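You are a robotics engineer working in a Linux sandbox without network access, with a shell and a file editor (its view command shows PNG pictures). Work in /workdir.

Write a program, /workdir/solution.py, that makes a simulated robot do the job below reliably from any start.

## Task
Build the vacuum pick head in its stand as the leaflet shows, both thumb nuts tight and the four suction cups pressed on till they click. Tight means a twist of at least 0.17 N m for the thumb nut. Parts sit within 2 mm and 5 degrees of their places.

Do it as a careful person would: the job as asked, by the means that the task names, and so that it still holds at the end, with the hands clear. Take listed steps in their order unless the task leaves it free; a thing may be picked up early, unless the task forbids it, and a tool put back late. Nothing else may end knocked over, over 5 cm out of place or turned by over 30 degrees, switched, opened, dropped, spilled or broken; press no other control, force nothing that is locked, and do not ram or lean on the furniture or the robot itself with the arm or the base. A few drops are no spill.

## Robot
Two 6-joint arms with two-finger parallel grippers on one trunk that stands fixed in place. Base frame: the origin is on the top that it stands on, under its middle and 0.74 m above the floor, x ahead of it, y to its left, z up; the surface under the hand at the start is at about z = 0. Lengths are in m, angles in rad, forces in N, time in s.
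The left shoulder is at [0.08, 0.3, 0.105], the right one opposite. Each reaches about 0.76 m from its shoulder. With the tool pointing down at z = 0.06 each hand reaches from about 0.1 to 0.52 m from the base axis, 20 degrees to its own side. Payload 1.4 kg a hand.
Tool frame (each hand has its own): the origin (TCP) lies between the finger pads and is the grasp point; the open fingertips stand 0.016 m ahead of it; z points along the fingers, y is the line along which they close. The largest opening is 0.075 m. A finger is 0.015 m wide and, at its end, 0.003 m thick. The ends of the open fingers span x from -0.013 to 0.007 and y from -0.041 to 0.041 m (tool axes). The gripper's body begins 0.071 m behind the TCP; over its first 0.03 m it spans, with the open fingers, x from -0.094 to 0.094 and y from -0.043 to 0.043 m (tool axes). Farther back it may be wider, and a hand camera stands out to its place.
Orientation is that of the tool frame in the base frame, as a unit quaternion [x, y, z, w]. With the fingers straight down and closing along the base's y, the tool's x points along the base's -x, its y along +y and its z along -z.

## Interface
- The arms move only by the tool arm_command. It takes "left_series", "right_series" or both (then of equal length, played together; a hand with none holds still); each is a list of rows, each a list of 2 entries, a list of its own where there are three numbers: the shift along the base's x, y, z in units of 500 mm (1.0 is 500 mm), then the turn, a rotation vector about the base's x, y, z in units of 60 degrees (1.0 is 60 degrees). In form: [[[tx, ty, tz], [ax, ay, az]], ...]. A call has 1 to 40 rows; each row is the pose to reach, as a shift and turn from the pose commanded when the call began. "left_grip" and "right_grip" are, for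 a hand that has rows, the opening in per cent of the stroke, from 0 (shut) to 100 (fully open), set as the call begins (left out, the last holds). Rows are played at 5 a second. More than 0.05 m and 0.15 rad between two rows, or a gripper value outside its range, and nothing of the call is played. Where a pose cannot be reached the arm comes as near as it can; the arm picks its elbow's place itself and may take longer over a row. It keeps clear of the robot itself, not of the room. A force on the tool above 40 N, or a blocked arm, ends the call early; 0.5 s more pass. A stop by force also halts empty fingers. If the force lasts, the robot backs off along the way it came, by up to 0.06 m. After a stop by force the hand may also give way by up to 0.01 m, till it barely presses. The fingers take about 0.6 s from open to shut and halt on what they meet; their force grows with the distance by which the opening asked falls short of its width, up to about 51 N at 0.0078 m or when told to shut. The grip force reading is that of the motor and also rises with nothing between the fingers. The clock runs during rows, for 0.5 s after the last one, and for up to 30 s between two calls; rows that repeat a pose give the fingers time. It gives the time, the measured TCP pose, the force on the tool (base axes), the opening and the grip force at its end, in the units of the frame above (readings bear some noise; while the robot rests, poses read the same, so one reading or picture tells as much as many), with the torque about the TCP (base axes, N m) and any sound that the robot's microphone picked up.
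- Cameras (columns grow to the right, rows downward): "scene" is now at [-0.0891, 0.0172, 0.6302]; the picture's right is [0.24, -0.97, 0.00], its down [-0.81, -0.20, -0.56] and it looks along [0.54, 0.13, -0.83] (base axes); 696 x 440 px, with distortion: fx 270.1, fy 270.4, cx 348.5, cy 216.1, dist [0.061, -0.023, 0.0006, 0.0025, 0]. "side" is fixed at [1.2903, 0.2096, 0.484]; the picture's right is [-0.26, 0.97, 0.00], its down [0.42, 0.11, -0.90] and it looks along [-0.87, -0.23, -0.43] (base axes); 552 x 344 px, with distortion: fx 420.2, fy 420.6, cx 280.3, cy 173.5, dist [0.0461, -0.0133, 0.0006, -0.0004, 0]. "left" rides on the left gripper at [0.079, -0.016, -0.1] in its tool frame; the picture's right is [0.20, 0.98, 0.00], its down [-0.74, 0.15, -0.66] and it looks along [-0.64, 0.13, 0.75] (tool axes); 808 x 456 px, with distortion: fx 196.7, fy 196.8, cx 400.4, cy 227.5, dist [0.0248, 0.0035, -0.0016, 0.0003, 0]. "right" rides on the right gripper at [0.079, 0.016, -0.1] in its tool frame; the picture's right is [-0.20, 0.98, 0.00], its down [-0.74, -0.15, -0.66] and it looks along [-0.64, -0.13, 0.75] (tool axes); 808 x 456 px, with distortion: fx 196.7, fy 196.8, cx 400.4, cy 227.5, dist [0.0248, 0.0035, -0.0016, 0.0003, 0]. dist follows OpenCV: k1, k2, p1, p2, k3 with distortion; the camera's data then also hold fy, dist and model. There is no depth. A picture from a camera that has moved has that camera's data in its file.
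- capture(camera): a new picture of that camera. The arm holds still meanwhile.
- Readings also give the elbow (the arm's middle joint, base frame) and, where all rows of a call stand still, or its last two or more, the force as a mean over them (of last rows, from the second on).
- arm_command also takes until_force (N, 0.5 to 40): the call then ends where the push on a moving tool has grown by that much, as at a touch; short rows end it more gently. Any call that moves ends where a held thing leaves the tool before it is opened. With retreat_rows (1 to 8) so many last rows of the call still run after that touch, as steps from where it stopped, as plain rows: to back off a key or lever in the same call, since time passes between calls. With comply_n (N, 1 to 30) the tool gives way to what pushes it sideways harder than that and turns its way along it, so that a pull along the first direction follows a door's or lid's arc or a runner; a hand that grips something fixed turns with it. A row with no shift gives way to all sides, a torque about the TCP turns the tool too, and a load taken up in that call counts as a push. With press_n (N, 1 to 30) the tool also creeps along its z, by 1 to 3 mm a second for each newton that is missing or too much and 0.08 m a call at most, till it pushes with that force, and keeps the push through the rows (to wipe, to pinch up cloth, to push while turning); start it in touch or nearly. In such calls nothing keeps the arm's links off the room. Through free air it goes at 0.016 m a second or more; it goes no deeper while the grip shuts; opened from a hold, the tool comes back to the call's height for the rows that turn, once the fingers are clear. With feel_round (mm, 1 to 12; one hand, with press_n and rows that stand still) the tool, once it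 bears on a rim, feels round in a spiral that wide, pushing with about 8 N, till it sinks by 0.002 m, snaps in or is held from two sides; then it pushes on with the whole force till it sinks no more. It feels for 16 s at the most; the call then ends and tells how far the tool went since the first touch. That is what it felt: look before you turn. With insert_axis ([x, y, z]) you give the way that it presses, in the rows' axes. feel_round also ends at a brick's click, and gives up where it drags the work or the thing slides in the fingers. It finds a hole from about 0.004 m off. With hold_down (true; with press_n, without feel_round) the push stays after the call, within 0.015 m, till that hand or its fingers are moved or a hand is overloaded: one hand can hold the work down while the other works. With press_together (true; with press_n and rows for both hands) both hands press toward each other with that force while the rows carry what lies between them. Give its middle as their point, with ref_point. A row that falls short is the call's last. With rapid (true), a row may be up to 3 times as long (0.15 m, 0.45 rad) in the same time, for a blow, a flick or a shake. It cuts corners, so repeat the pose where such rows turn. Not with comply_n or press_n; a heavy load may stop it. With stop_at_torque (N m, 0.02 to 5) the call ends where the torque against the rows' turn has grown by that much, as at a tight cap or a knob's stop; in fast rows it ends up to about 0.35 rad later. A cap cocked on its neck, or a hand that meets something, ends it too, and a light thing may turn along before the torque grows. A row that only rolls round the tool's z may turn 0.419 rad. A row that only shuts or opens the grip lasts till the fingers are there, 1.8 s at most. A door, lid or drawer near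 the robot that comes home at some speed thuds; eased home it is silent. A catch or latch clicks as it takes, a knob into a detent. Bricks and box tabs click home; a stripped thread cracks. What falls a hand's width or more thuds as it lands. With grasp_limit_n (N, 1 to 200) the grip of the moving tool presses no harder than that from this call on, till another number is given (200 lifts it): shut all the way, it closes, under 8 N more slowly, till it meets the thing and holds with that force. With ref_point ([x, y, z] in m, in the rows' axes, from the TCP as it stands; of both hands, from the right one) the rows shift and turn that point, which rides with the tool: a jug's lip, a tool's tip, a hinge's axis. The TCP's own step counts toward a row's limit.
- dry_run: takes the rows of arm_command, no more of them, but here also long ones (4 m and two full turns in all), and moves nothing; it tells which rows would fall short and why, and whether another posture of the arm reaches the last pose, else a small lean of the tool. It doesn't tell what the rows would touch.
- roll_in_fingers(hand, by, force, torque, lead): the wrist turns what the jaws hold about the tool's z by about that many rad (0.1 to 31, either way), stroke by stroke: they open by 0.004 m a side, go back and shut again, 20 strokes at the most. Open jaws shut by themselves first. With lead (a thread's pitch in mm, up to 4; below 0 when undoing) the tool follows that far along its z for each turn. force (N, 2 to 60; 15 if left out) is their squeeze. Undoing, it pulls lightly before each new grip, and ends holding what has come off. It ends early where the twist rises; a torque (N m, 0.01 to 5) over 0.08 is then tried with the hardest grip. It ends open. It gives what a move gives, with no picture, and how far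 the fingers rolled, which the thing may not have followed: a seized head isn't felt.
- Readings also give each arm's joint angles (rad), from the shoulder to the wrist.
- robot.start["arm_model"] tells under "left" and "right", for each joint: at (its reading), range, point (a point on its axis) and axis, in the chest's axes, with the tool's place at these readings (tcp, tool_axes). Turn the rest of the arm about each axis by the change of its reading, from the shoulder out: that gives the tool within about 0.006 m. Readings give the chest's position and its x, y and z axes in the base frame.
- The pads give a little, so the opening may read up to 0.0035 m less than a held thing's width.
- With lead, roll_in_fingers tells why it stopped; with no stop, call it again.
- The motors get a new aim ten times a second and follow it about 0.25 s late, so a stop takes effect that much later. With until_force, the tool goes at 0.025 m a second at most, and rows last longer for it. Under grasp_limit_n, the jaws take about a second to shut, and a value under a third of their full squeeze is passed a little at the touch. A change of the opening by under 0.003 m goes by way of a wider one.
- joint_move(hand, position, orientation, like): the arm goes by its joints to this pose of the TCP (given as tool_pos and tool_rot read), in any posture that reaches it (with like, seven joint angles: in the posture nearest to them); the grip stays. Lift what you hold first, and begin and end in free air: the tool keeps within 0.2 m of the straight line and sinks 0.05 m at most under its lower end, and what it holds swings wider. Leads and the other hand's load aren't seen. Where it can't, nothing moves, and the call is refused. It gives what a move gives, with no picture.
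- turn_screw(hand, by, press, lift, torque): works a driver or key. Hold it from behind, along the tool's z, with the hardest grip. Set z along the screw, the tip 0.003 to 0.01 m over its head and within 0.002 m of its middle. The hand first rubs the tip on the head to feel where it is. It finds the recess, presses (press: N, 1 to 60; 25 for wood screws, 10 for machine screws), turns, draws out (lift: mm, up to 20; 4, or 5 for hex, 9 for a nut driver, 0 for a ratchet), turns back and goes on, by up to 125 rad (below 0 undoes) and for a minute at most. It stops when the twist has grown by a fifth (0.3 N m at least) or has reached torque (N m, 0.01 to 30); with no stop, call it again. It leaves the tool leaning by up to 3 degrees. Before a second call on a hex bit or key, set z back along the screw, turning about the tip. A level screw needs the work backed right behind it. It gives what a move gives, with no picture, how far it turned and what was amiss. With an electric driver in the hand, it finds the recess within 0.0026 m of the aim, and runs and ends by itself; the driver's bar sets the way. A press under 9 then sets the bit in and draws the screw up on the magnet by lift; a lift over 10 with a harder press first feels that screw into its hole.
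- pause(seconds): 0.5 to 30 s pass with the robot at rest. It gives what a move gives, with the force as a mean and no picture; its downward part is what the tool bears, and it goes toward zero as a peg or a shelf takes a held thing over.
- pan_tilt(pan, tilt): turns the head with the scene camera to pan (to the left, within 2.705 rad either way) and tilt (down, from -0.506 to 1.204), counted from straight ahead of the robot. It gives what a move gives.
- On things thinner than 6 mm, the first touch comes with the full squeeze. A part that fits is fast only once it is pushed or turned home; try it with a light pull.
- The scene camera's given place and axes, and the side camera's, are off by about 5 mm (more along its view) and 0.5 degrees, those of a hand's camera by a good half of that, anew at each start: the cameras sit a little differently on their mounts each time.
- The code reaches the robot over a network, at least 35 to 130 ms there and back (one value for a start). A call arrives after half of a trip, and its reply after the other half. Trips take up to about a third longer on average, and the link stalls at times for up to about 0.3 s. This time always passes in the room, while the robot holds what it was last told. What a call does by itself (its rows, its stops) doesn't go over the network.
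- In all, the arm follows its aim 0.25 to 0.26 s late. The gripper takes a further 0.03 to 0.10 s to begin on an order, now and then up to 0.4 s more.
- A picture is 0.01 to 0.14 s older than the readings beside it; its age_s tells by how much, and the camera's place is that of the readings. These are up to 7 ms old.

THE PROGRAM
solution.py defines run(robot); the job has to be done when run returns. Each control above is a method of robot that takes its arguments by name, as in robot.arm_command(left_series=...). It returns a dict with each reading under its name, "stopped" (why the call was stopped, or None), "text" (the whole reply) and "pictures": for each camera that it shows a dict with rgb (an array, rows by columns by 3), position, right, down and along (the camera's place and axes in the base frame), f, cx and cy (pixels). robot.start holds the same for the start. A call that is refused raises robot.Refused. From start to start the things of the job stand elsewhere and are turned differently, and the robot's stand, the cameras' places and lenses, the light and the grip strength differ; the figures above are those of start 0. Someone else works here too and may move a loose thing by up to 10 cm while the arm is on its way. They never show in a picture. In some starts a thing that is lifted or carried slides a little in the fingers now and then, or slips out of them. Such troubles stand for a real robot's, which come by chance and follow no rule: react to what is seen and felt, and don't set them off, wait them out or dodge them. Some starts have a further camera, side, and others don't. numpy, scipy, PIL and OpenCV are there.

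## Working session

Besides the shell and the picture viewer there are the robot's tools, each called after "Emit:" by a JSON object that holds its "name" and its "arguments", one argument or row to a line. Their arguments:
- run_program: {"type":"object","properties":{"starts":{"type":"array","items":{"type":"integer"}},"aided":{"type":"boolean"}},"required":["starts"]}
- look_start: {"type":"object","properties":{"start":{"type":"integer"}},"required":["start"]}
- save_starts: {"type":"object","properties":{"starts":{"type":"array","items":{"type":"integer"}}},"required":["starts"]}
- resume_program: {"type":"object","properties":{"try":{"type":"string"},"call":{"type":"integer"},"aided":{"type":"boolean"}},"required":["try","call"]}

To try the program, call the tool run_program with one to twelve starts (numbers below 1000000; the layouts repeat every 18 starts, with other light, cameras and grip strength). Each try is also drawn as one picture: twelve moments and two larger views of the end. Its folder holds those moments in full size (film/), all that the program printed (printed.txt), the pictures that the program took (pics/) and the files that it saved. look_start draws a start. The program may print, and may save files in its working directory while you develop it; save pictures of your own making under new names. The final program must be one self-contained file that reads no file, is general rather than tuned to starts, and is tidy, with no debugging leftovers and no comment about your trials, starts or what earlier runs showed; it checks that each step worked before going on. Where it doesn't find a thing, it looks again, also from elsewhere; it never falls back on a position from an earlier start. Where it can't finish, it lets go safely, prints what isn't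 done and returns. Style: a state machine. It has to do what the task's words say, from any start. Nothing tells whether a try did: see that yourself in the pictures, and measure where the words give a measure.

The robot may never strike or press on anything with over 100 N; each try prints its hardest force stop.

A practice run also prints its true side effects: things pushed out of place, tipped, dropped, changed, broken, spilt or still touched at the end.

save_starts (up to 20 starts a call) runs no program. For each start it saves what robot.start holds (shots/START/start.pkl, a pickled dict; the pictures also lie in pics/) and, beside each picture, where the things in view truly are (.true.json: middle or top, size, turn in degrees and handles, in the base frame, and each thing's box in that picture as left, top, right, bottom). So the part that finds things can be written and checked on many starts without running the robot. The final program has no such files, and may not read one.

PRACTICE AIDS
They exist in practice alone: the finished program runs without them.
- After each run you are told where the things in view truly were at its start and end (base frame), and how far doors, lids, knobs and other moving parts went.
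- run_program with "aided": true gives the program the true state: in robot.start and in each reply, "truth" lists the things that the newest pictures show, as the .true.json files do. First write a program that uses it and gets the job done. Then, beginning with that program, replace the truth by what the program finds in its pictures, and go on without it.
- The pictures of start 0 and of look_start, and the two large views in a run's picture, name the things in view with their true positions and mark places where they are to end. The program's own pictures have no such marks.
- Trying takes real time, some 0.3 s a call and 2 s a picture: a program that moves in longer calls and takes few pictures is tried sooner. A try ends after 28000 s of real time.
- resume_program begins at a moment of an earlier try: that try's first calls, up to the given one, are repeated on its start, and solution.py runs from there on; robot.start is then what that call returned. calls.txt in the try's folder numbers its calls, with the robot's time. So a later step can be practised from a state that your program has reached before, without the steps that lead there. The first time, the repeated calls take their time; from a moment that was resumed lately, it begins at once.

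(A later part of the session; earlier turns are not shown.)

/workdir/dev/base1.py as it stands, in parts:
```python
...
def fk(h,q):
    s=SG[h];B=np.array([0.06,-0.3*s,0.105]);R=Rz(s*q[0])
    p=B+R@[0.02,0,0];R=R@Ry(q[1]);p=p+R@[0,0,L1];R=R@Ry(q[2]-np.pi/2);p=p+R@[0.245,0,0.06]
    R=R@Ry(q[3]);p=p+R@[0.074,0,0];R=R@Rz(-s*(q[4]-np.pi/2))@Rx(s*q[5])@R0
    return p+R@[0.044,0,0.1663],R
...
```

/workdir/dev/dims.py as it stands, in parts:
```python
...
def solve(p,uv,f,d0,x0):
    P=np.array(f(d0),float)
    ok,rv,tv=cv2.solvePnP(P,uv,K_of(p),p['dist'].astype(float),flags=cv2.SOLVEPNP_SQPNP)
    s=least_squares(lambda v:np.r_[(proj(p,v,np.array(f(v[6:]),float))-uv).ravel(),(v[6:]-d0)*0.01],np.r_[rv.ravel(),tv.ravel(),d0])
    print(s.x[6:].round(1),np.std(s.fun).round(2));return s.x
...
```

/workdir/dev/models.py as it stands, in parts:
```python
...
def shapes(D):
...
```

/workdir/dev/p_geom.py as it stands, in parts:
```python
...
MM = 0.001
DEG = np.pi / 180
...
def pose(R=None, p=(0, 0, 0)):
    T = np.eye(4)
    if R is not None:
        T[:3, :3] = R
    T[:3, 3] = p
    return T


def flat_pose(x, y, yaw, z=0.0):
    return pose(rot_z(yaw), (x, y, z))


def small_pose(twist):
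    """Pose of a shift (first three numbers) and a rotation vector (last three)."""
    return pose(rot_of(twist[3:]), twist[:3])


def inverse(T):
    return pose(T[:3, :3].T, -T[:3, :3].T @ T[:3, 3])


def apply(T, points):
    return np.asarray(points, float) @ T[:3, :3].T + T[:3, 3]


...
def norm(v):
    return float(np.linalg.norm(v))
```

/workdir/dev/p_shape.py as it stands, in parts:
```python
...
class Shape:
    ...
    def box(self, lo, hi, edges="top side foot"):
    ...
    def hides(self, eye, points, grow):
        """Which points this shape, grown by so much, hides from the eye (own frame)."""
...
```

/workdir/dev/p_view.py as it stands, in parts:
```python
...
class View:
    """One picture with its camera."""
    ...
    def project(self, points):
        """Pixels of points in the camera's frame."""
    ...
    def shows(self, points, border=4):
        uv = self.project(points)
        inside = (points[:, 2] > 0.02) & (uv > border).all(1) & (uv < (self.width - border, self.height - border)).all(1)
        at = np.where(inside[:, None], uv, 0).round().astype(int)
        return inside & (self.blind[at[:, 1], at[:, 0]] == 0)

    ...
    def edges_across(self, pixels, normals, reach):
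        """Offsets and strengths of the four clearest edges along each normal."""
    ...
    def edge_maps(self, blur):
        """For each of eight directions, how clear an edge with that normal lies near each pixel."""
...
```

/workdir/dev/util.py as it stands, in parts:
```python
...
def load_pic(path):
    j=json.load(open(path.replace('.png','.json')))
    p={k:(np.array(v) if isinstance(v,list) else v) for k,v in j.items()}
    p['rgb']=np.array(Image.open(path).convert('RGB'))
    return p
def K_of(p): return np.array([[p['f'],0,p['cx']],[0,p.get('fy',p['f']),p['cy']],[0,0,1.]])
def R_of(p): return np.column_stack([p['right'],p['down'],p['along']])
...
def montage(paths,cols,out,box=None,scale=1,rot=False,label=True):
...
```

View /workdir/pics/m0.png

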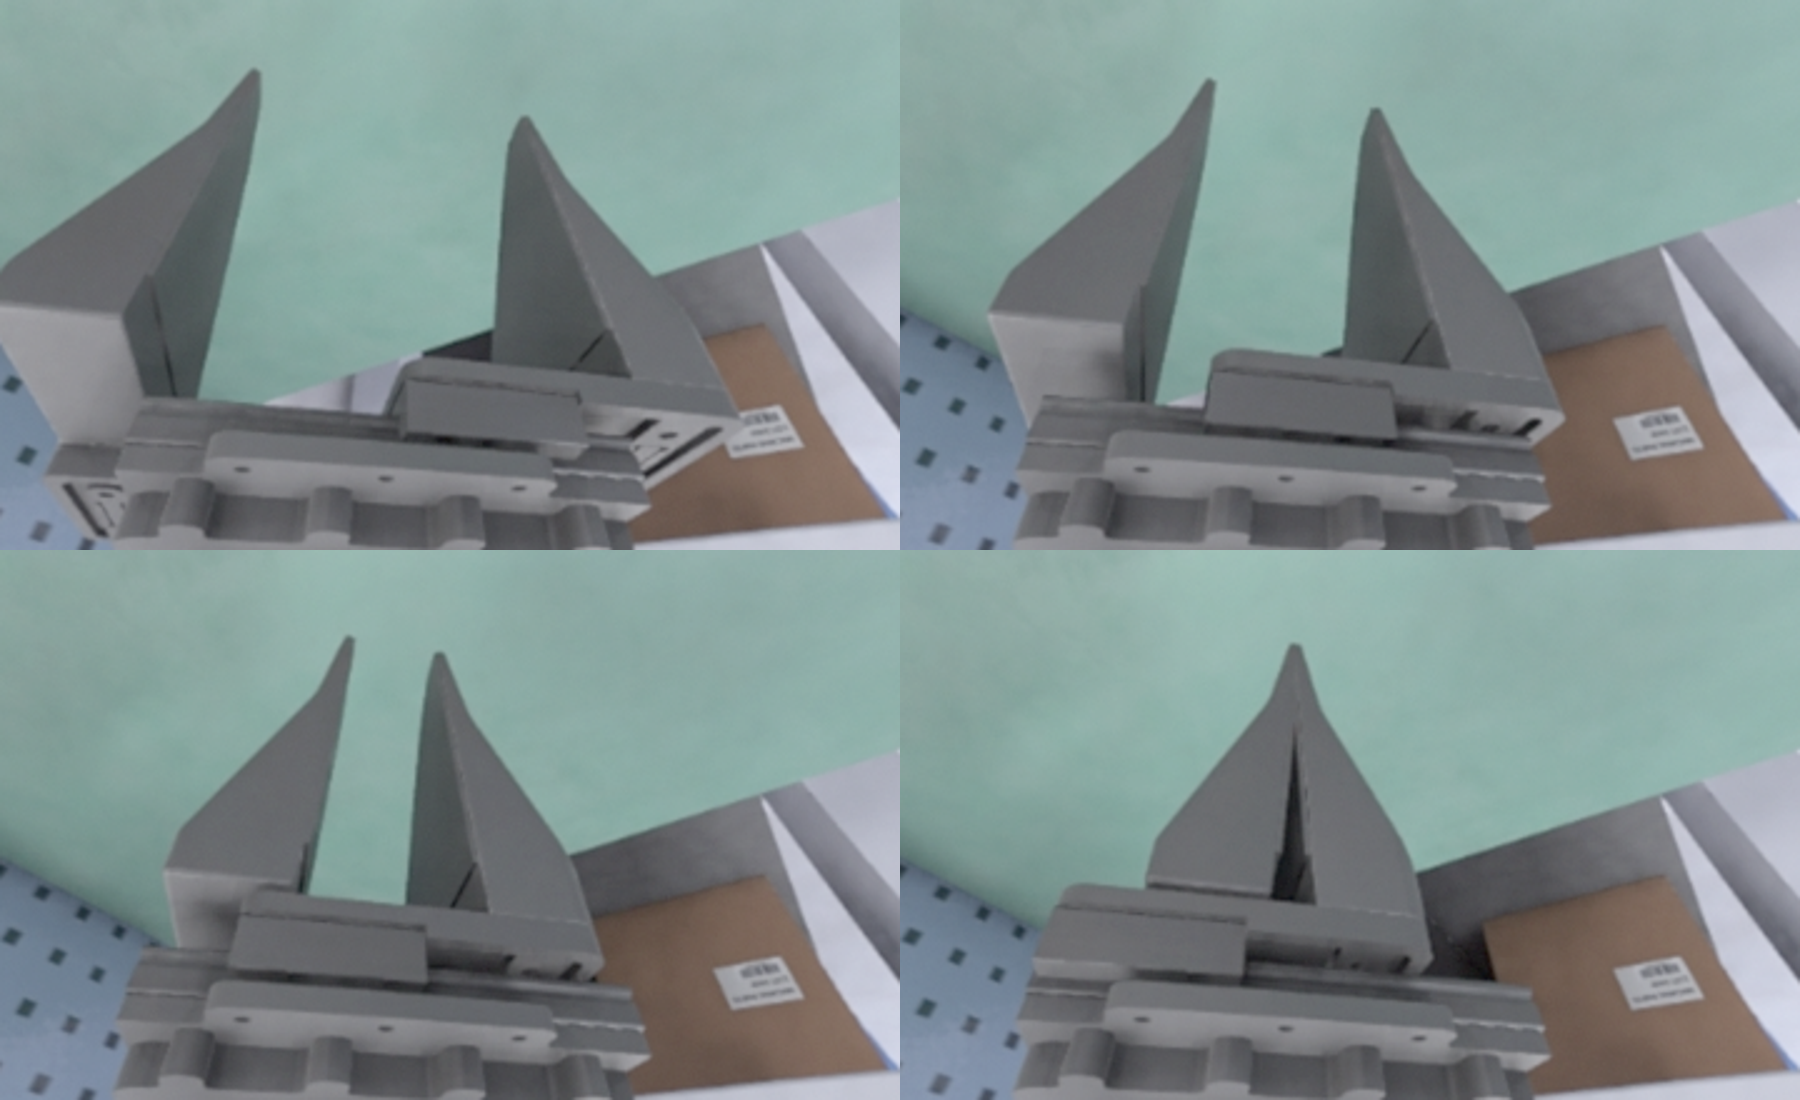

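View /workdir/pics/m1.png

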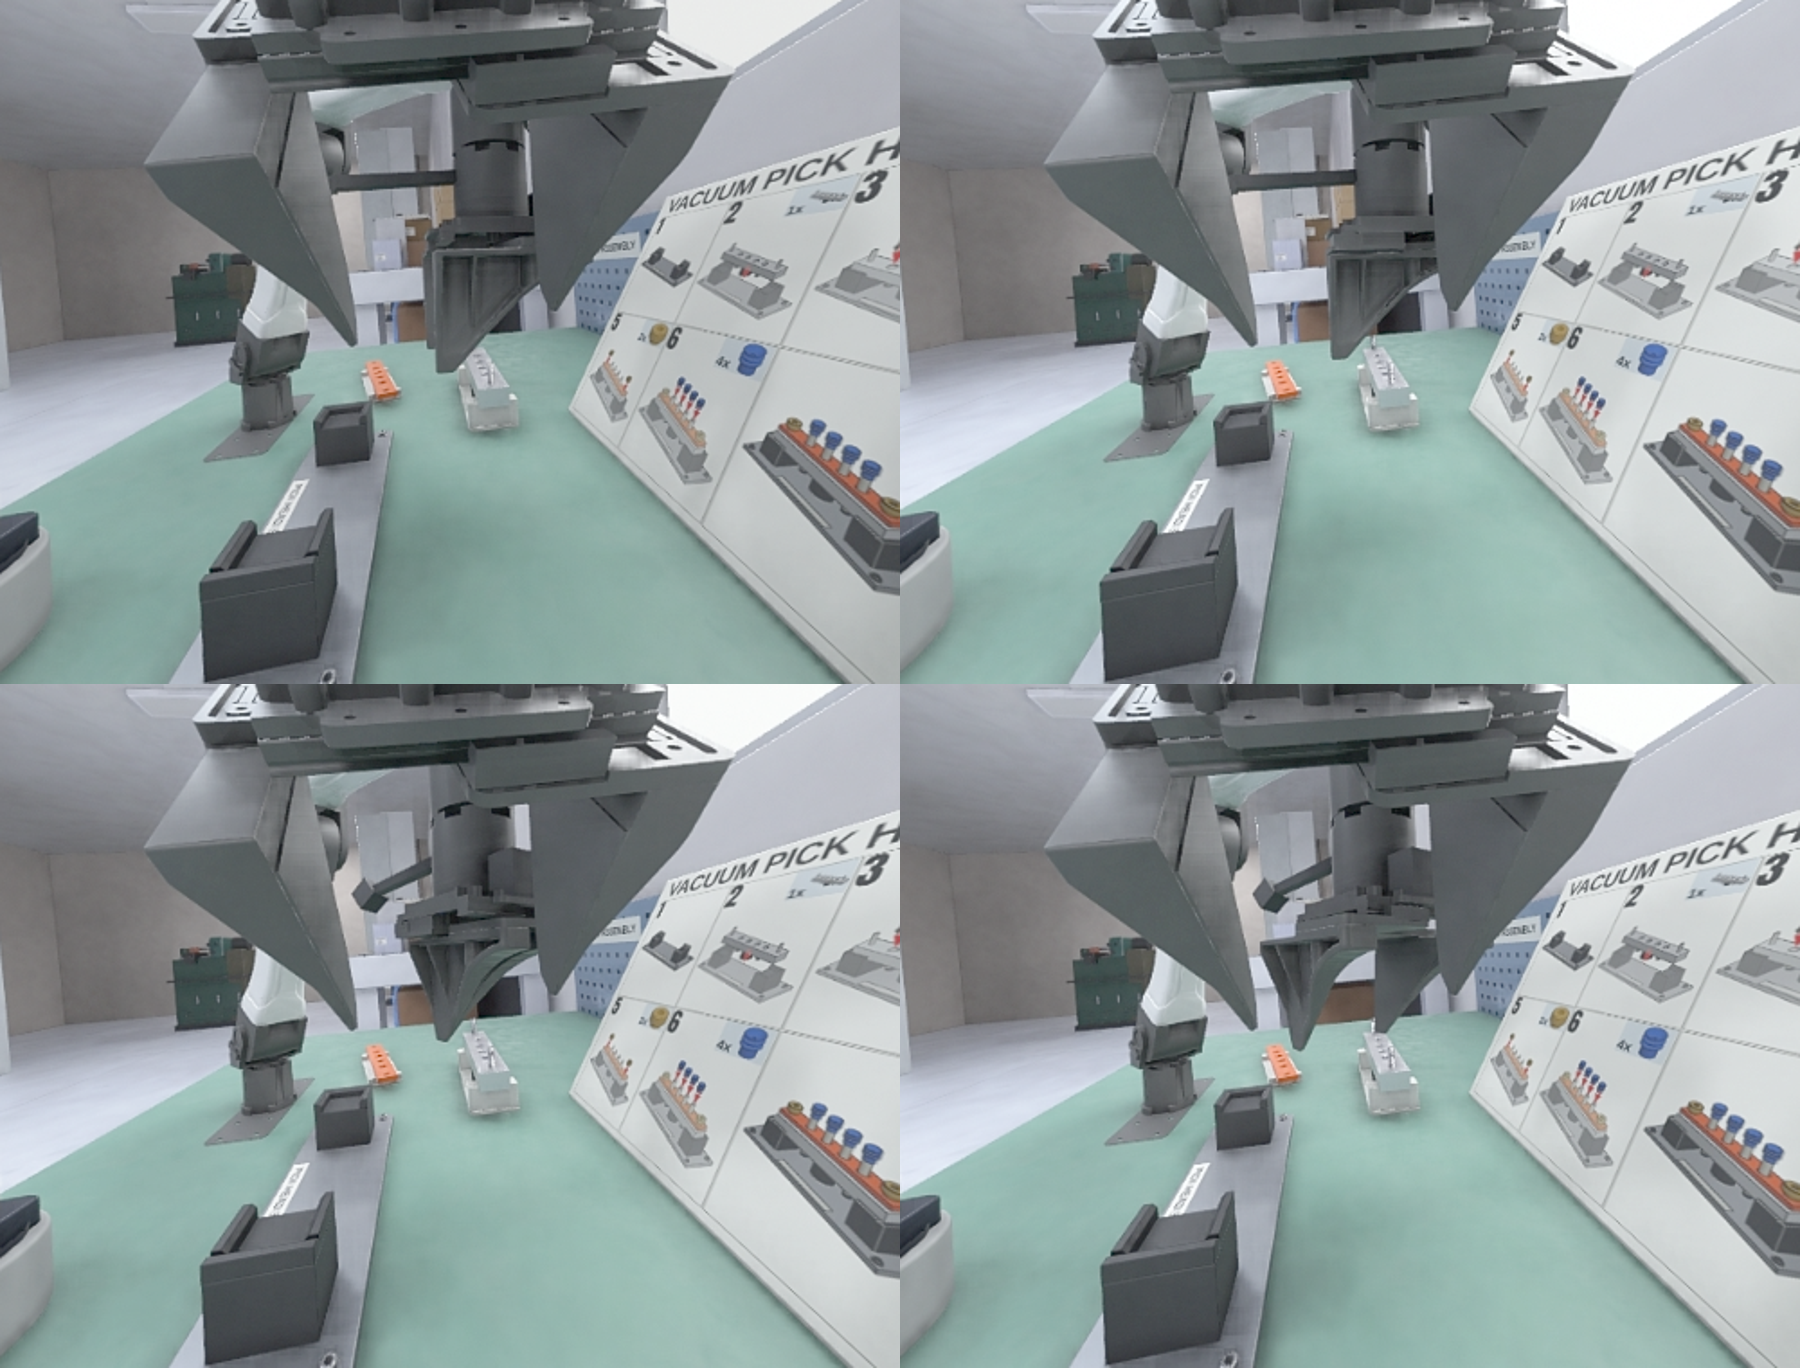

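```bash
cd /workdir/dev; cat > fing.py <<'EOF'
from util import *
exec(open('p_geom.py').read())
from scipy.optimize import least_squares
np.set_printoptions(precision=4,suppress=True,linewidth=200)
L=pickle.load(open('../runs/006_start13/log.pkl','rb'))
print([e['rep']['left_width'] for e in L if 'cp' in e][:6])
for h in ('left','right'):
  Ts=[]
  for s in range(18):
    st=pickle.load(open(f'../shots/{s}/start.pkl','rb'));p=st['pictures'][h]
    import base1
    tp,tR=base1.fk(h,np.delete(st['arm_model'][h]['at'],2))
    Ts.append(inverse(pose(tR,tp))@pose(R_of(p),p['position']))
  Ts=np.array(Ts);print(h);print(Ts.mean(0));print(Ts.std(0))
  if h=='left':Tc=Ts.mean(0)
p=load_pic('../runs/006_start13/pics/003_left.png')
def px(pt,k): return np.array([240,160])+(np.array(pt,float)-[900*(k%2),550*(k//2)])/2.5-0.5
W=[.075,.045,.0225,0]
def tri(name,side,obs):
    def f(X):
        r=[]
        for k,pt in obs.items():
            P=apply(inverse(Tc),[X+[0,side*W[k]/2,0]])
            r+=list(cv2.projectPoints(P,np.zeros(3),np.zeros(3),K_of(p),p['dist'].astype(float))[0].ravel()-px(pt,k))
        return r
    s=least_squares(f,np.zeros(3));print(name,(s.x*1000).round(1),np.abs(s.fun).max().round(2))
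tri('tipA',-1,{0:(255,68),1:(1211,78),2:(349,635),3:(1292,644)})
tri('tipB',1,{0:(525,115),1:(1376,107),2:(439,652),3:(1298,644)})
tri('kinkA',-1,{0:(207,124),1:(1171,134),2:(318,692),3:(1270,705)})
tri('kinkB',1,{0:(568,180),1:(1413,172),2:(471,716),3:(1322,708)})
tri('kink2A',-1,{0:(8,264),1:(1011,271),2:(178,832),3:(1156,839)})
tri('kink2B',1,{0:(692,320),1:(1527,318),2:(570,856),3:(1410,852)})
tri('cornerA',-1,{1:(990,315),2:(165,868),3:(1148,880)})
tri('inA',-1,{0:(121,316),1:(1123,324),2:(298,876),3:(1274,886)})
tri('baseB',1,{0:(740,420),1:(1564,417),2:(604,965),3:(1433,962)})
tri('shelf',1,{0:(410,362),1:(1220,351),2:(252,892),3:(1070,885)})
tri('tip2B',1,{0:(510,145),1:(1360,140),2:(428,680)})
tri('slitA',-1,{0:(149,276),1:(1142,287),2:(305,843),3:(1279,853)})
EOF
python3 fing.py; python3 -c "
from util import *
g=[]
for x in ['016','018']:
    im=np.array(Image.open('../runs/006_start13/pics/%s_right.png'%x).convert('RGB')).astype(float); im=255*(im/255)**0.6; g.append(im.astype(np.uint8))
montage(g,2,'../pics/m1.png',box=(330,160,480,330),scale=6,rot=True)
"
```

```text
[0.075, 0.075, 0.0448, 0.0228, 0.0, 0.0749]
left
[[ 0.203  -0.7385 -0.643   0.0787]
 [ 0.9792  0.1531  0.1333 -0.0162]
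 [ 0.     -0.6566  0.7542 -0.1004]
 [ 0.      0.      0.      1.    ]]
[[0.0007 0.0007 0.0008 0.0006]
 [0.0001 0.0008 0.0008 0.0006]
 [0.0009 0.0008 0.0007 0.0001]
 [0.     0.     0.     0.    ]]
right
[[-0.2029 -0.7386 -0.6429  0.0788]
 [ 0.9792 -0.153  -0.1333  0.0163]
 [ 0.0001 -0.6566  0.7542 -0.1   ]
 [ 0.      0.      0.      1.    ]]
[[0.0007 0.0008 0.0008 0.0003]
 [0.0002 0.0009 0.0008 0.0004]
 [0.001  0.0008 0.0007 0.0001]
 [0.     0.     0.     0.    ]]
tipA [ 5.  -4.2 18.3] 0.84
tipB [ 5.3 -1.9 18.1] 0.52
kinkA [ 4.7 -9.2 -8.7] 1.59
kinkB [ 5.3  4.4 -8.6] 0.94
kink2A [  4.8 -26.8 -50.7] 2.02
kink2B [  5.   20.3 -46.5] 1.48
cornerA [  6.8 -25.9 -59.2] 1.61
inA [  7.8  -6.5 -59. ] 1.76
baseB [  1.3  22.8 -64.1] 3.02
shelf [  3.9 -36.6 -59.9] 1.62
tip2B [-7.1 -2.1 19.6] 0.95
slitA [  5.8  -5.9 -51. ] 2.02
```

View /workdir/pics/m1.png

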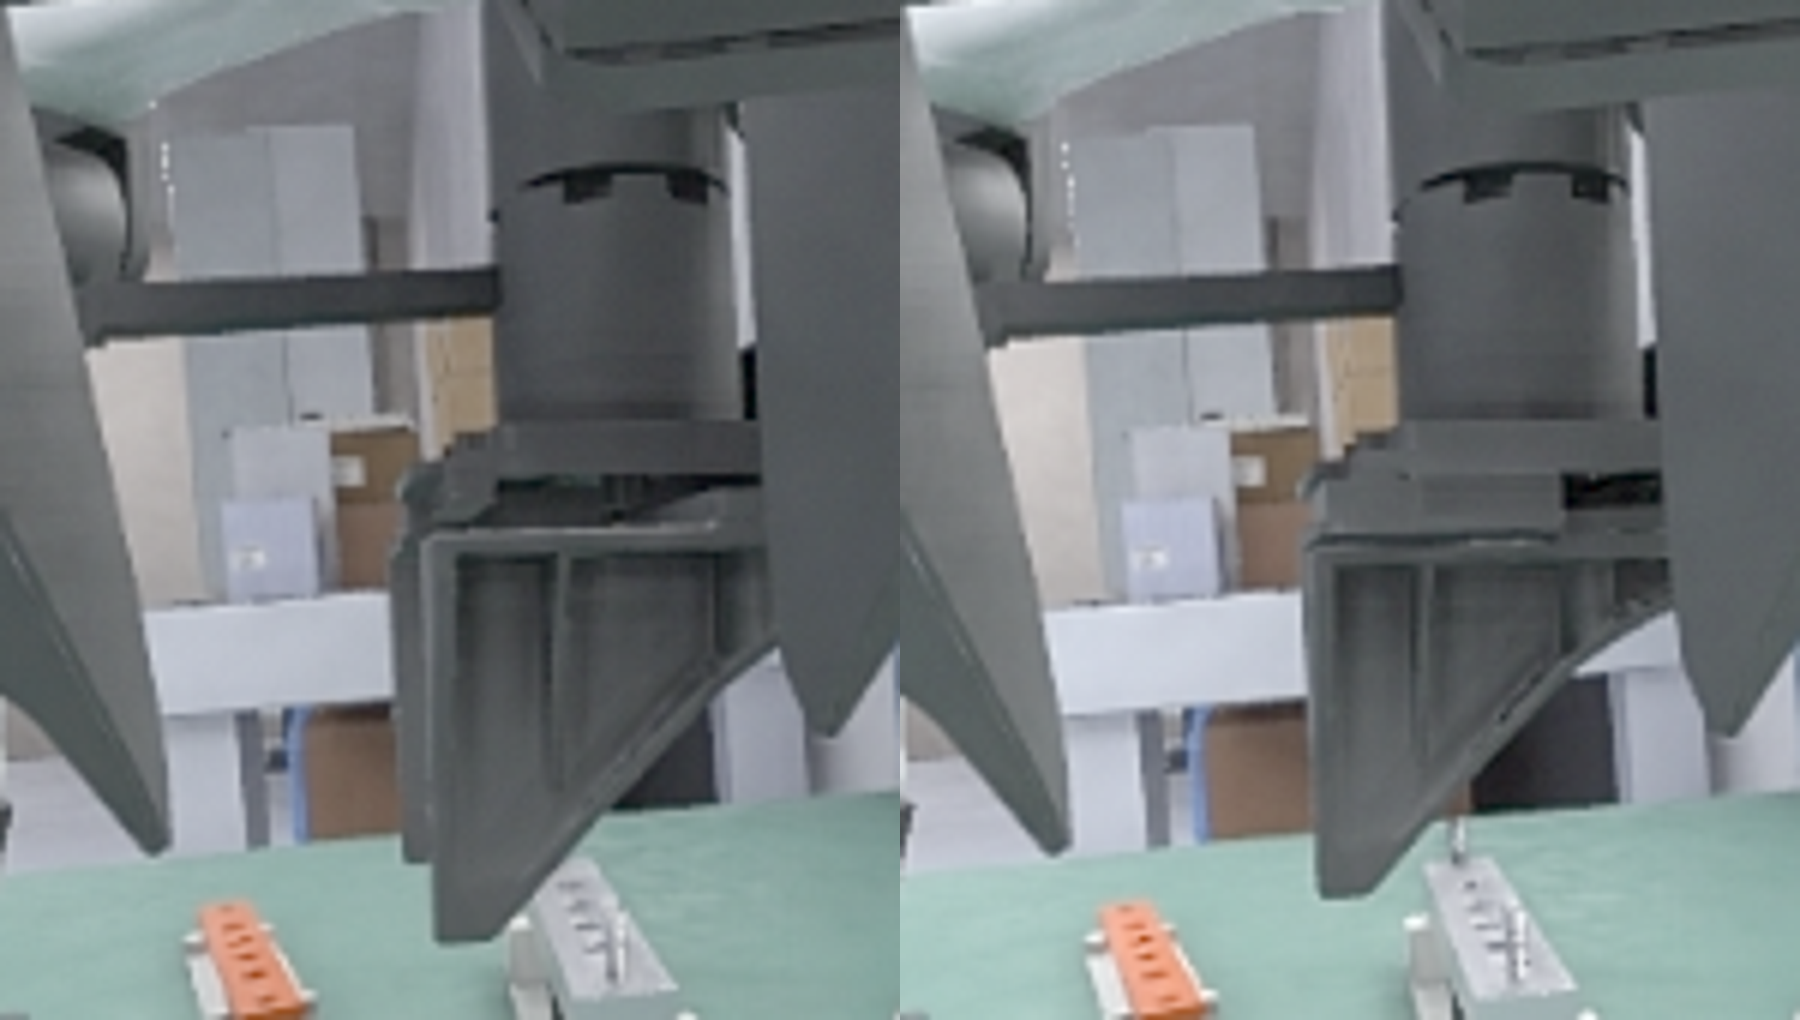

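```bash
cd /workdir/dev; cat > p_fit.py <<'EOF'
# ---------------------------------------------------------------- fitting shapes to pictures

class Outline:
    """The visible edge points of some shapes in a view, and how they move with the unknowns.

    poses_of(x) gives the pose of every shape in the camera's frame. Only the shapes
    listed in `used` give points; all of them can hide points."""

    def __init__(self, view, shapes, poses_of, x, used, groups):
        self.view, self.poses_of = view, poses_of
        poses = poses_of(x)
        back = [inverse(T) for T in poses]
        own, ahead, owner = [np.zeros((0, 3))], [np.zeros((0, 3))], [np.zeros(0, int)]
        for k in used:
            points, tangents, facing = shapes[k].outline(back[k][:3, 3])
            keep = facing & view.shows(apply(poses[k], points))
            own.append(points[keep])
            ahead.append(points[keep] + tangents[keep] * shapes[k].spacing)
            owner.append(np.full(keep.sum(), k))
        self.own, self.owner = np.vstack(own), np.concatenate(owner)
        seen = self.in_camera(poses)
        step = view.project(self.in_camera(poses, np.vstack(ahead))) - view.project(seen)
        length = np.linalg.norm(step, axis=1)
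        keep = length > 0.15
        group = np.asarray(groups)[self.owner]
        for k, shape in enumerate(shapes):
            grow = np.where(group == groups[k], -0.3 * MM, 1.5 * MM)
            for amount in np.unique(grow):
                some = keep & (grow == amount)
                keep[some] = ~shape.hides(back[k][:3, 3], apply(back[k], seen[some]), amount)
        self.own, self.owner = self.own[keep], self.owner[keep]
        self.normals = step[keep][:, ::-1] * (1, -1) / length[keep, None]
        self.share = np.minimum(length[keep] / 3, 1)

    def in_camera(self, poses, points=None):
        T = np.asarray(poses)[self.owner]
        return np.einsum("nij,nj->ni", T[:, :3, :3], self.own if points is None else points) + T[:, :3, 3]

    def pixels(self, x):
        return self.view.project(self.in_camera(self.poses_of(x)))

    def slopes(self, x, basis):
        """Pixel shift of each point per unit of each column of the basis."""
        at = self.pixels(x)
        return np.stack([(self.pixels(x + 1e-4 * b) - at) * 1e4 for b in basis.T], -1)


def search_outline(outline, x, basis, rng):
    """Coarse search for the mix of the basis' columns that lays the outline on the picture's edges."""
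    view = outline.view
    some = rng.choice(len(outline.own), 260, p=outline.share / outline.share.sum())
    at, slopes = outline.pixels(x)[some], outline.slopes(x, basis)[some]
    layer = (np.arctan2(outline.normals[some, 1], outline.normals[some, 0]) * 8 / np.pi).round().astype(int) % 8
    _, spread, modes = np.linalg.svd(slopes.reshape(-1, slopes.shape[2]) / np.sqrt(len(some)), full_matrices=False)
    modes, spread = modes[spread > 0.3], spread[spread > 0.3]
    if not len(modes):
        return np.zeros(basis.shape[1])
    slopes = (slopes @ modes.T).astype(np.float32)
    best = np.zeros((1, len(modes)))
    stages = [(5.0, np.inf, 5000), (3.0, 4.0, 2500), (3.0, 2.0, 2000), (1.5, 1.5, 2000), (1.5, 0.7, 1500)]
    if spread[0] < 5:
        stages = [(3.0, np.inf, 1500)] + stages[3:]
    for blur, pixels, count in stages:
        jitter = rng.standard_normal((count, len(modes))) * np.minimum(1.2, pixels / spread)
        tries = np.vstack([best, best[rng.integers(len(best), size=count)] + jitter])
        uv = at + (tries.astype(np.float32) @ slopes.reshape(-1, len(modes)).T).reshape(len(tries), -1, 2) + 0.5
        u, v = np.clip(uv[..., 0], 0, view.width - 1).astype(int), np.clip(uv[..., 1], 0, view.height - 1).astype(int)
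        score = view.edge_maps(blur)[layer, v, u].mean(1)
        score = score / max(score.max(), 1e-6) - 0.006 * (tries ** 2).sum(1)
        best = tries[np.argsort(-score)[:40 if blur > 2 else 15]]
    return best[0] @ modes


class Fit:
    """Fits unknowns x, with a prior mean and covariance, so that shapes lie on a view's edges."""

    def __init__(self, view, shapes, poses_of, mean, cov, used=None, groups=None, search=True, seed=0):
        used = range(len(shapes)) if used is None else used
        groups = [0] * len(shapes) if groups is None else groups
        size, axes = np.linalg.eigh(cov)
        full = axes * np.sqrt(np.maximum(size, 0))
        self.x, self.cov, self.surprise = np.array(mean, float), cov, 0.0
        self.owner, self.share, self.found = np.zeros(0, int), np.zeros(0), np.zeros(0, bool)
        outline = Outline(view, shapes, poses_of, self.x, used, groups)
        if len(outline.own) < 6:
            return
        slopes = outline.slopes(self.x, full)
        _, spread, modes = np.linalg.svd(slopes.reshape(-1, len(mean)), full_matrices=False)
        basis = full @ modes[spread > 0.05].T
        if not basis.shape[1]:
            basis = full @ modes[:1].T
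        mix = search_outline(outline, self.x, basis, np.random.default_rng(seed)) if search else np.zeros(basis.shape[1])
        information = np.eye(len(mix))
        for reach in (4.0, 2.5, 1.5):
            self.x = mean + basis @ mix
            outline = Outline(view, shapes, poses_of, self.x, used, groups)
            if len(outline.own) < 6:
                return
            self.pixels = outline.pixels(self.x)
            offsets, strengths = view.edges_across(self.pixels, outline.normals, reach + 0.5)
            clear = strengths ** 2 / (strengths ** 2 + 30) * np.sqrt(strengths / (strengths.max(1, keepdims=True) + 1e-6))
            slopes = np.einsum("nk,nkj->nj", outline.normals, outline.slopes(self.x, basis))
            start, rows = mix.copy(), np.arange(len(offsets))
            for width in reach * np.array([1, 0.85, 0.7, 0.6, 0.6]):
                gaps = offsets - (slopes @ (mix - start))[:, None]
                weights = clear * np.maximum(1 - (gaps / (1.5 * width)) ** 2, 0) ** 2
                pick = weights.argmax(1)
                self.gaps, self.weights = gaps[rows, pick], weights[rows, pick] * outline.share / 0.7 ** 2
                information = np.eye(len(mix)) + (slopes.T * self.weights) @ slopes
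                mix = mix + np.linalg.solve(information, slopes.T @ (self.weights * self.gaps) - mix)
        self.x = mean + basis @ mix
        self.cov = cov - basis @ (np.eye(len(mix)) - np.linalg.inv(information)) @ basis.T
        self.surprise = norm(mix)
        self.outline, self.owner, self.share = outline, outline.owner, outline.share
        self.targets = self.pixels + outline.normals * offsets[rows, pick][:, None]
        self.found = (np.abs(self.gaps) < 1.0) & (strengths[rows, pick] > 3.5)

    def support(self, shapes=None):
        """The share of these shapes' visible outline that lies on edges, and how many points that is."""
        some = np.ones(len(self.owner), bool) if shapes is None else np.isin(self.owner, shapes)
        found = self.share[some & self.found].sum()
        return found / max(self.share[some].sum(), 1e-6), found


EOF
cat > ba.py <<'EOF'
exec(open('/workdir/dev/models.py').read());exec(open('/workdir/dev/p_fit.py').read())
from util import load_pic,montage
import glob,pickle,json,time,os,base1
np.set_printoptions(precision=4,suppress=True,linewidth=200)
def mount(h):
    s=-1 if h=='left' else 1
    A=np.array([[-0.2029*s,-0.7386,-0.6429],[0.9792,-0.153*s,-0.1333*s],[0,-0.6566,0.7542]]);u,_,v=np.linalg.svd(A)
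    return pose(u@v,(0.0788,0.0163*s,-0.1002))
def blind(view,Tc,w,m=5):
    parts=[]
    for s in(-1,1):
        for pts in ([(7,0,16),(-5,0,16),(7,1.5,16),(7,7,-10),(7,0,-10),(-29,0,-10),(-29,7,-10)],[(7,7,-10),(7,0,-10),(-29,0,-10),(7,23,-48),(8,24,-68),(8,0,-68),(-80,0,-62),(-80,24,-66)]):
            P=np.array(pts)*MM;P[:,1]=s*(P[:,1]+w/2);parts.append(P)
    parts.append(np.array([(x,y,z) for x in(-90,8) for y in(-45,45) for z in(-61,-100)])*MM)
    parts.append(np.array([(x,y,z) for x in(-75,-10) for y in(-35,35) for z in(-90,-160)])*MM)
    for P in parts:
        uv=view.project(apply(inverse(Tc),P))
        cv2.fillConvexPoly(view.blind,cv2.convexHull(uv.round().astype(np.int32)),1)
    view.blind=cv2.dilate(view.blind,np.ones((2*m+1,2*m+1),np.uint8))
def draw(view,fit,s=2,box=None):
    im=cv2.resize(view.rgb,None,fx=s,fy=s,interpolation=cv2.INTER_CUBIC).clip(0,255).astype(np.uint8)
    b=cv2.resize(view.blind,None,fx=s,fy=s,interpolation=cv2.INTER_NEAREST)
    im[cv2.morphologyEx(b,cv2.MORPH_GRADIENT,np.ones((2,2),np.uint8))>0]=(255,0,255)
    if len(fit.owner):
      for uv,f in zip(fit.outline.pixels(fit.x),fit.found):
        cv2.circle(im,tuple((((uv+.5)*s-.5)*16).round().astype(int).tolist()),14,(0,255,0) if f else (255,0,0),-1,cv2.LINE_AA,4)
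    if box: im=im[box[1]*s:box[3]*s,box[0]*s:box[2]*s]
    return im
def run_pics(run):
    L=pickle.load(open(f'{run}/log.pkl','rb'));files=sorted(glob.glob(f'{run}/pics/*.png'));files=[f for f in files if not os.path.basename(f).startswith('000')]
    out=[];last=None;k=0
    for e in L:
        if 'cp' in e: last=e['rep']
        else:
            if e['cap'] in('left','right'): out.append((files[k],e['cap'],last[e['cap']+'_width']))
            k+=1
    return out
if __name__=='__main__':
    S=shapes(D);data=[];ims=[]
    for run,st,stand in [('../runs/006_start9',9,(0.203,0.077,-90*DEG)),('../runs/006_start13',13,(0.2,0.075,-90*DEG)),('../runs/006_start14',14,(0.2,0.07,-90*DEG))]:
        G=groups(json.load(open(f'../shots/{st}/pics/000_scene.true.json'))['things'],stand)
        names=list(G);items=[(gi,n,T) for gi,g in enumerate(names) for n,T in G[g][1]]
        g0=np.array([G[g][0] for g in names]).ravel()
        sd=np.tile([.0004,.0004,.005],len(names));sd[:3]=[.005,.005,.005];gc=np.diag(sd**2)
        pics=run_pics(run)[8:];pics=pics[::-1]
        for f,h,w in pics:
            t=time.time();v=View(load_pic(f));blind(v,mount(h),w)
            def poses_of(x):
                C=inverse(v.told@inverse(mount(h))@pose(p=(0,0,-.2))@small_pose(x[:6])@pose(p=(0,0,.2))@mount(h))
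                F=[C@flat_pose(*x[6+3*i:9+3*i]) for i in range(len(names))]
                return [F[gi]@T for gi,n,T in items]
            cov=np.zeros((6+len(g0),)*2);cov[:6,:6]=np.diag(np.r_[[.008]*3,[.045]*3]**2);cov[6:,6:]=gc
            fit=Fit(v,[S[n] for _,n,_ in items],poses_of,np.r_[np.zeros(6),g0],cov,groups=[gi for gi,_,_ in items])
            print(os.path.basename(f),np.round(fit.support(),2),fit.x[:3]*1000,fit.x[3:6]/DEG,fit.x[6:9],round(time.time()-t,2))
            if fit.support()[0]>.45: g0[:3]=fit.x[6:9];gc[:3,:3]=fit.cov[6:9,6:9]+np.eye(3)*1e-6
            ims.append(draw(v,fit,1))
            data.append(dict(f=f,h=h,w=w,st=st,x=fit.x,cam=inverse(poses_of(fit.x)[0]@inverse(flat_pose(*fit.x[6:9]))),sup=fit.support()))
    pickle.dump(data,open('ba0.pkl','wb'))
    montage(ims[17:29],3,'../pics/m0.png',box=(100,0,708,300))
EOF
python3 ba.py
```

```text
068_left.png [   0.77 1254.89] [10.0204 -3.5291 -3.679 ] [ 0.4495 -1.9176 -4.4431] [ 0.1961  0.0704 -1.5661] 1.33
066_left.png [   0.75 1725.33] [11.2111 -5.4965  0.3182] [-0.0212 -2.3692 -4.1029] [ 0.1954  0.0691 -1.5683] 1.32
063_left.png [  0.86 563.9 ] [  0.6419 -15.5465   0.0375] [-3.1655 -0.5935 -3.6181] [ 0.1945  0.0675 -1.5672] 1.0
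060_left.png [  0.83 883.49] [  3.802  -10.0286  -1.5819] [-2.4141 -0.0664 -4.2685] [ 0.1947  0.0676 -1.5678] 0.85
057_left.png [  0.77 691.44] [10.0135  0.328  -0.0358] [-0.4082 -2.0972 -3.8024] [ 0.1951  0.0682 -1.5673] 0.69
055_left.png [  0.86 747.84] [ 5.4811  6.953  -1.7806] [ 1.9861 -1.1631 -3.8989] [ 0.1943  0.0691 -1.5657] 0.72
052_left.png [  0.8  905.77] [  3.0238 -10.9815  -2.7996] [-2.6243  0.269  -4.0402] [ 0.1943  0.0661 -1.5659] 0.73
050_left.png [  0.72 358.47] [ 7.4349  0.1619 -6.2633] [-0.4375 -1.5798 -4.2405] [ 0.1943  0.0661 -1.5659] 0.73
047_left.png [  0.77 432.49] [10.6866  1.9807 -2.0431] [-0.0882 -2.027  -4.0089] [ 0.1943  0.0661 -1.5659] 0.78
044_right.png [  0.75 793.36] [ 5.2689  1.9373 -1.9888] [ 0.5434 -0.6643 -1.1669] [ 0.1955  0.0704 -1.5696] 0.73
041_right.png [  0.73 397.07] [ 2.4963  2.2366 -2.4404] [ 0.4011 -0.0188 -0.9528] [ 0.1953  0.0703 -1.5695] 0.93
039_right.png [  0.83 865.51] [-1.2917  0.7088 -7.3652] [-0.366   0.0885 -0.5694] [ 0.1953  0.0725 -1.57  ] 0.75
036_right.png [  0.83 860.47] [-1.0661  1.0217 -7.5733] [-0.3408  0.1543 -0.5092] [ 0.1954  0.0726 -1.57  ] 0.72
034_right.png [  0.83 802.22] [-2.4707  0.4354 -7.4346] [-0.6081  0.2816 -0.6936] [ 0.1954  0.0727 -1.5707] 0.74
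032_right.png [  0.76 758.11] [-0.5895  0.7203 -5.9704] [ 0.1599  0.066  -0.1268] [ 0.1952  0.0748 -1.5697] 0.84
029_right.png [  0.87 605.2 ] [-0.1637  1.2575 -6.6002] [ 0.0842  0.0851 -0.3066] [ 0.1952  0.0748 -1.5697] 0.71
027_right.png [  0.85 671.99] [-1.0386  0.6431 -6.6042] [-0.4221  0.1744 -0.7118] [ 0.1952  0.0748 -1.5697] 0.72
069_left.png [   0.72 1141.49] [-0.9088  9.1257 -1.4824] [-0.3235  2.407  -2.7698] [ 0.1959  0.07   -1.5718] 0.79
067_left.png [   0.75 1577.17] [-0.2703 10.6719 -4.2896] [ 0.4647  2.1235 -3.6394] [ 0.1956  0.0694 -1.5704] 0.81
064_left.png [  0.78 570.81] [11.9243  8.2354 -4.9461] [ 2.3444  0.1053 -3.8464] [ 0.1959  0.067  -1.5702] 0.78
061_left.png [  0.84 376.61] [ 9.2782  5.0361 -3.059 ] [ 1.4871 -2.2625 -4.0247] [ 0.1959  0.067  -1.5702] 0.8
058_left.png [  0.78 720.39] [-2.2958  6.4516 -4.9367] [ 2.6126  0.8292 -3.7367] [ 0.1956  0.0678 -1.5698] 0.91
056_left.png [  0.89 638.44] [-7.7761 -2.5184 -6.5771] [-0.9797  2.6652 -3.6316] [ 0.1943  0.0678 -1.5689] 0.83
053_left.png [  0.8  768.88] [12.6496  4.9087 -4.4117] [ 1.7438 -1.5373 -4.141 ] [ 0.1938  0.0652 -1.5707] 0.94
050_left.png [  0.74 398.42] [-1.8888  9.9857 -2.1286] [ 1.7516  2.3072 -3.6618] [ 0.1938  0.0652 -1.5707] 0.81
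048_left.png [  0.79 420.38] [-4.3898 10.3846 -5.6324] [ 2.0135  2.2685 -3.952 ] [ 0.1938  0.0652 -1.5707] 0.78
044_right.png [  0.61 662.45] [3.7842 1.3609 2.7969] [ 0.8839 -1.7109 -6.7061] [ 0.1977  0.0674 -1.5649] 1.0
042_right.png [  0.79 396.72] [ 2.4577 -5.553   1.2681] [-0.3825 -0.3137 -6.2858] [ 0.1957  0.0662 -1.5638] 0.92
039_right.png [   0.85 1024.06] [-5.3176  1.0239 -0.5964] [ 0.9725  0.3691 -5.9018] [ 0.1948  0.0711 -1.5649] 0.97
037_right.png [   0.78 1209.11] [ 0.114   2.9923 -1.7164] [ 0.5771 -0.7078 -5.6228] [ 0.1955  0.0734 -1.5648] 0.95
034_right.png [   0.84 1022.26] [-1.0104  2.6568 -1.4015] [ 0.385  -0.5069 -5.8373] [ 0.1948  0.0724 -1.5686] 0.96
032_right.png [  0.82 936.54] [-4.7677  1.9377 -1.5414] [ 0.9225  0.3389 -5.7911] [ 0.1945  0.0718 -1.5688] 0.95
029_right.png [  0.88 648.49] [ 0.1998  1.1467 -2.32  ] [ 0.2084 -0.3877 -5.8832] [ 0.1945  0.0718 -1.5688] 0.88
027_right.png [  0.92 555.44] [ 0.9631  2.5029 -1.6136] [ 0.1492 -0.594  -6.3849] [ 0.1945  0.0718 -1.5688] 0.84
069_left.png [   0.71 1180.91] [ 5.1004  1.2391 -4.6321] [ 1.5276  0.1272 -3.2662] [ 0.197   0.0711 -1.5621] 1.0
067_left.png [   0.7 1157.7] [ 7.8867  1.4224 -0.5288] [ 1.7439 -0.9022 -3.2908] [ 0.1957  0.0703 -1.5685] 0.89
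064_left.png [  0.8  512.43] [  3.6792 -14.0219  -0.4411] [-1.2935 -1.9243 -2.8047] [ 0.194   0.0683 -1.5678] 0.82
061_left.png [  0.8 405.3] [ 9.164  -6.1424 -0.383 ] [-1.9186 -2.5877 -3.3945] [ 0.1955  0.0686 -1.5683] 0.82
058_left.png [  0.72 687.3 ] [ 4.4527  9.5196 -0.4911] [ 2.1069 -2.3669 -2.841 ] [ 0.1956  0.0679 -1.5682] 0.89
056_left.png [  0.78 675.17] [-5.9395  9.1517 -4.4249] [ 2.8128  1.6605 -3.1919] [ 0.1945  0.0683 -1.5695] 0.88
053_left.png [  0.82 629.8 ] [ 8.2498 -7.1574 -1.6509] [-1.5255 -2.3694 -3.2858] [ 0.1941  0.0656 -1.5686] 0.92
050_left.png [  0.74 359.91] [ 3.0562  6.8176 -6.3015] [ 2.0031 -1.3818 -3.1719] [ 0.1941  0.0656 -1.5686] 0.8
048_left.png [  0.77 415.88] [ 4.3051  7.3196 -3.0874] [ 2.2017 -1.3378 -3.1952] [ 0.1941  0.0656 -1.5686] 0.8
044_right.png [   0.66 1067.77] [-1.0491 -2.7825  1.4414] [ 1.3563  0.4702 -3.0476] [ 0.196   0.0653 -1.5651] 1.12
042_right.png [  0.75 401.88] [ 1.4889 -8.1953  0.9372] [ 0.2861  1.0312 -3.3513] [ 0.197   0.0697 -1.5662] 0.83
039_right.png [  0.81 883.03] [-4.2437 -4.8675 -1.0334] [ 0.2347  1.664  -2.3991] [ 0.1949  0.0709 -1.5673] 1.04
037_right.png [  0.73 818.12] [-2.2128 -2.4601  0.1864] [ 0.816   0.7949 -2.593 ] [ 0.1951  0.0729 -1.5672] 0.99
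034_right.png [  0.74 798.47] [-4.1936 -0.05   -1.063 ] [ 0.862   1.0145 -2.8854] [ 0.1948  0.0722 -1.5657] 0.95
032_right.png [  0.75 923.11] [-4.0329 -3.5543 -0.7187] [ 0.3969  1.4018 -2.4628] [ 0.1941  0.0746 -1.5667] 0.99
029_right.png [  0.85 579.34] [-1.7857 -2.0816  0.3505] [ 0.8212  0.8544 -2.6455] [ 0.1941  0.0746 -1.5667] 0.95
027_right.png [  0.86 506.53] [-2.8733 -0.1755 -0.8069] [ 0.7288  0.9355 -2.6952] [ 0.1941  0.0746 -1.5667] 0.85
```

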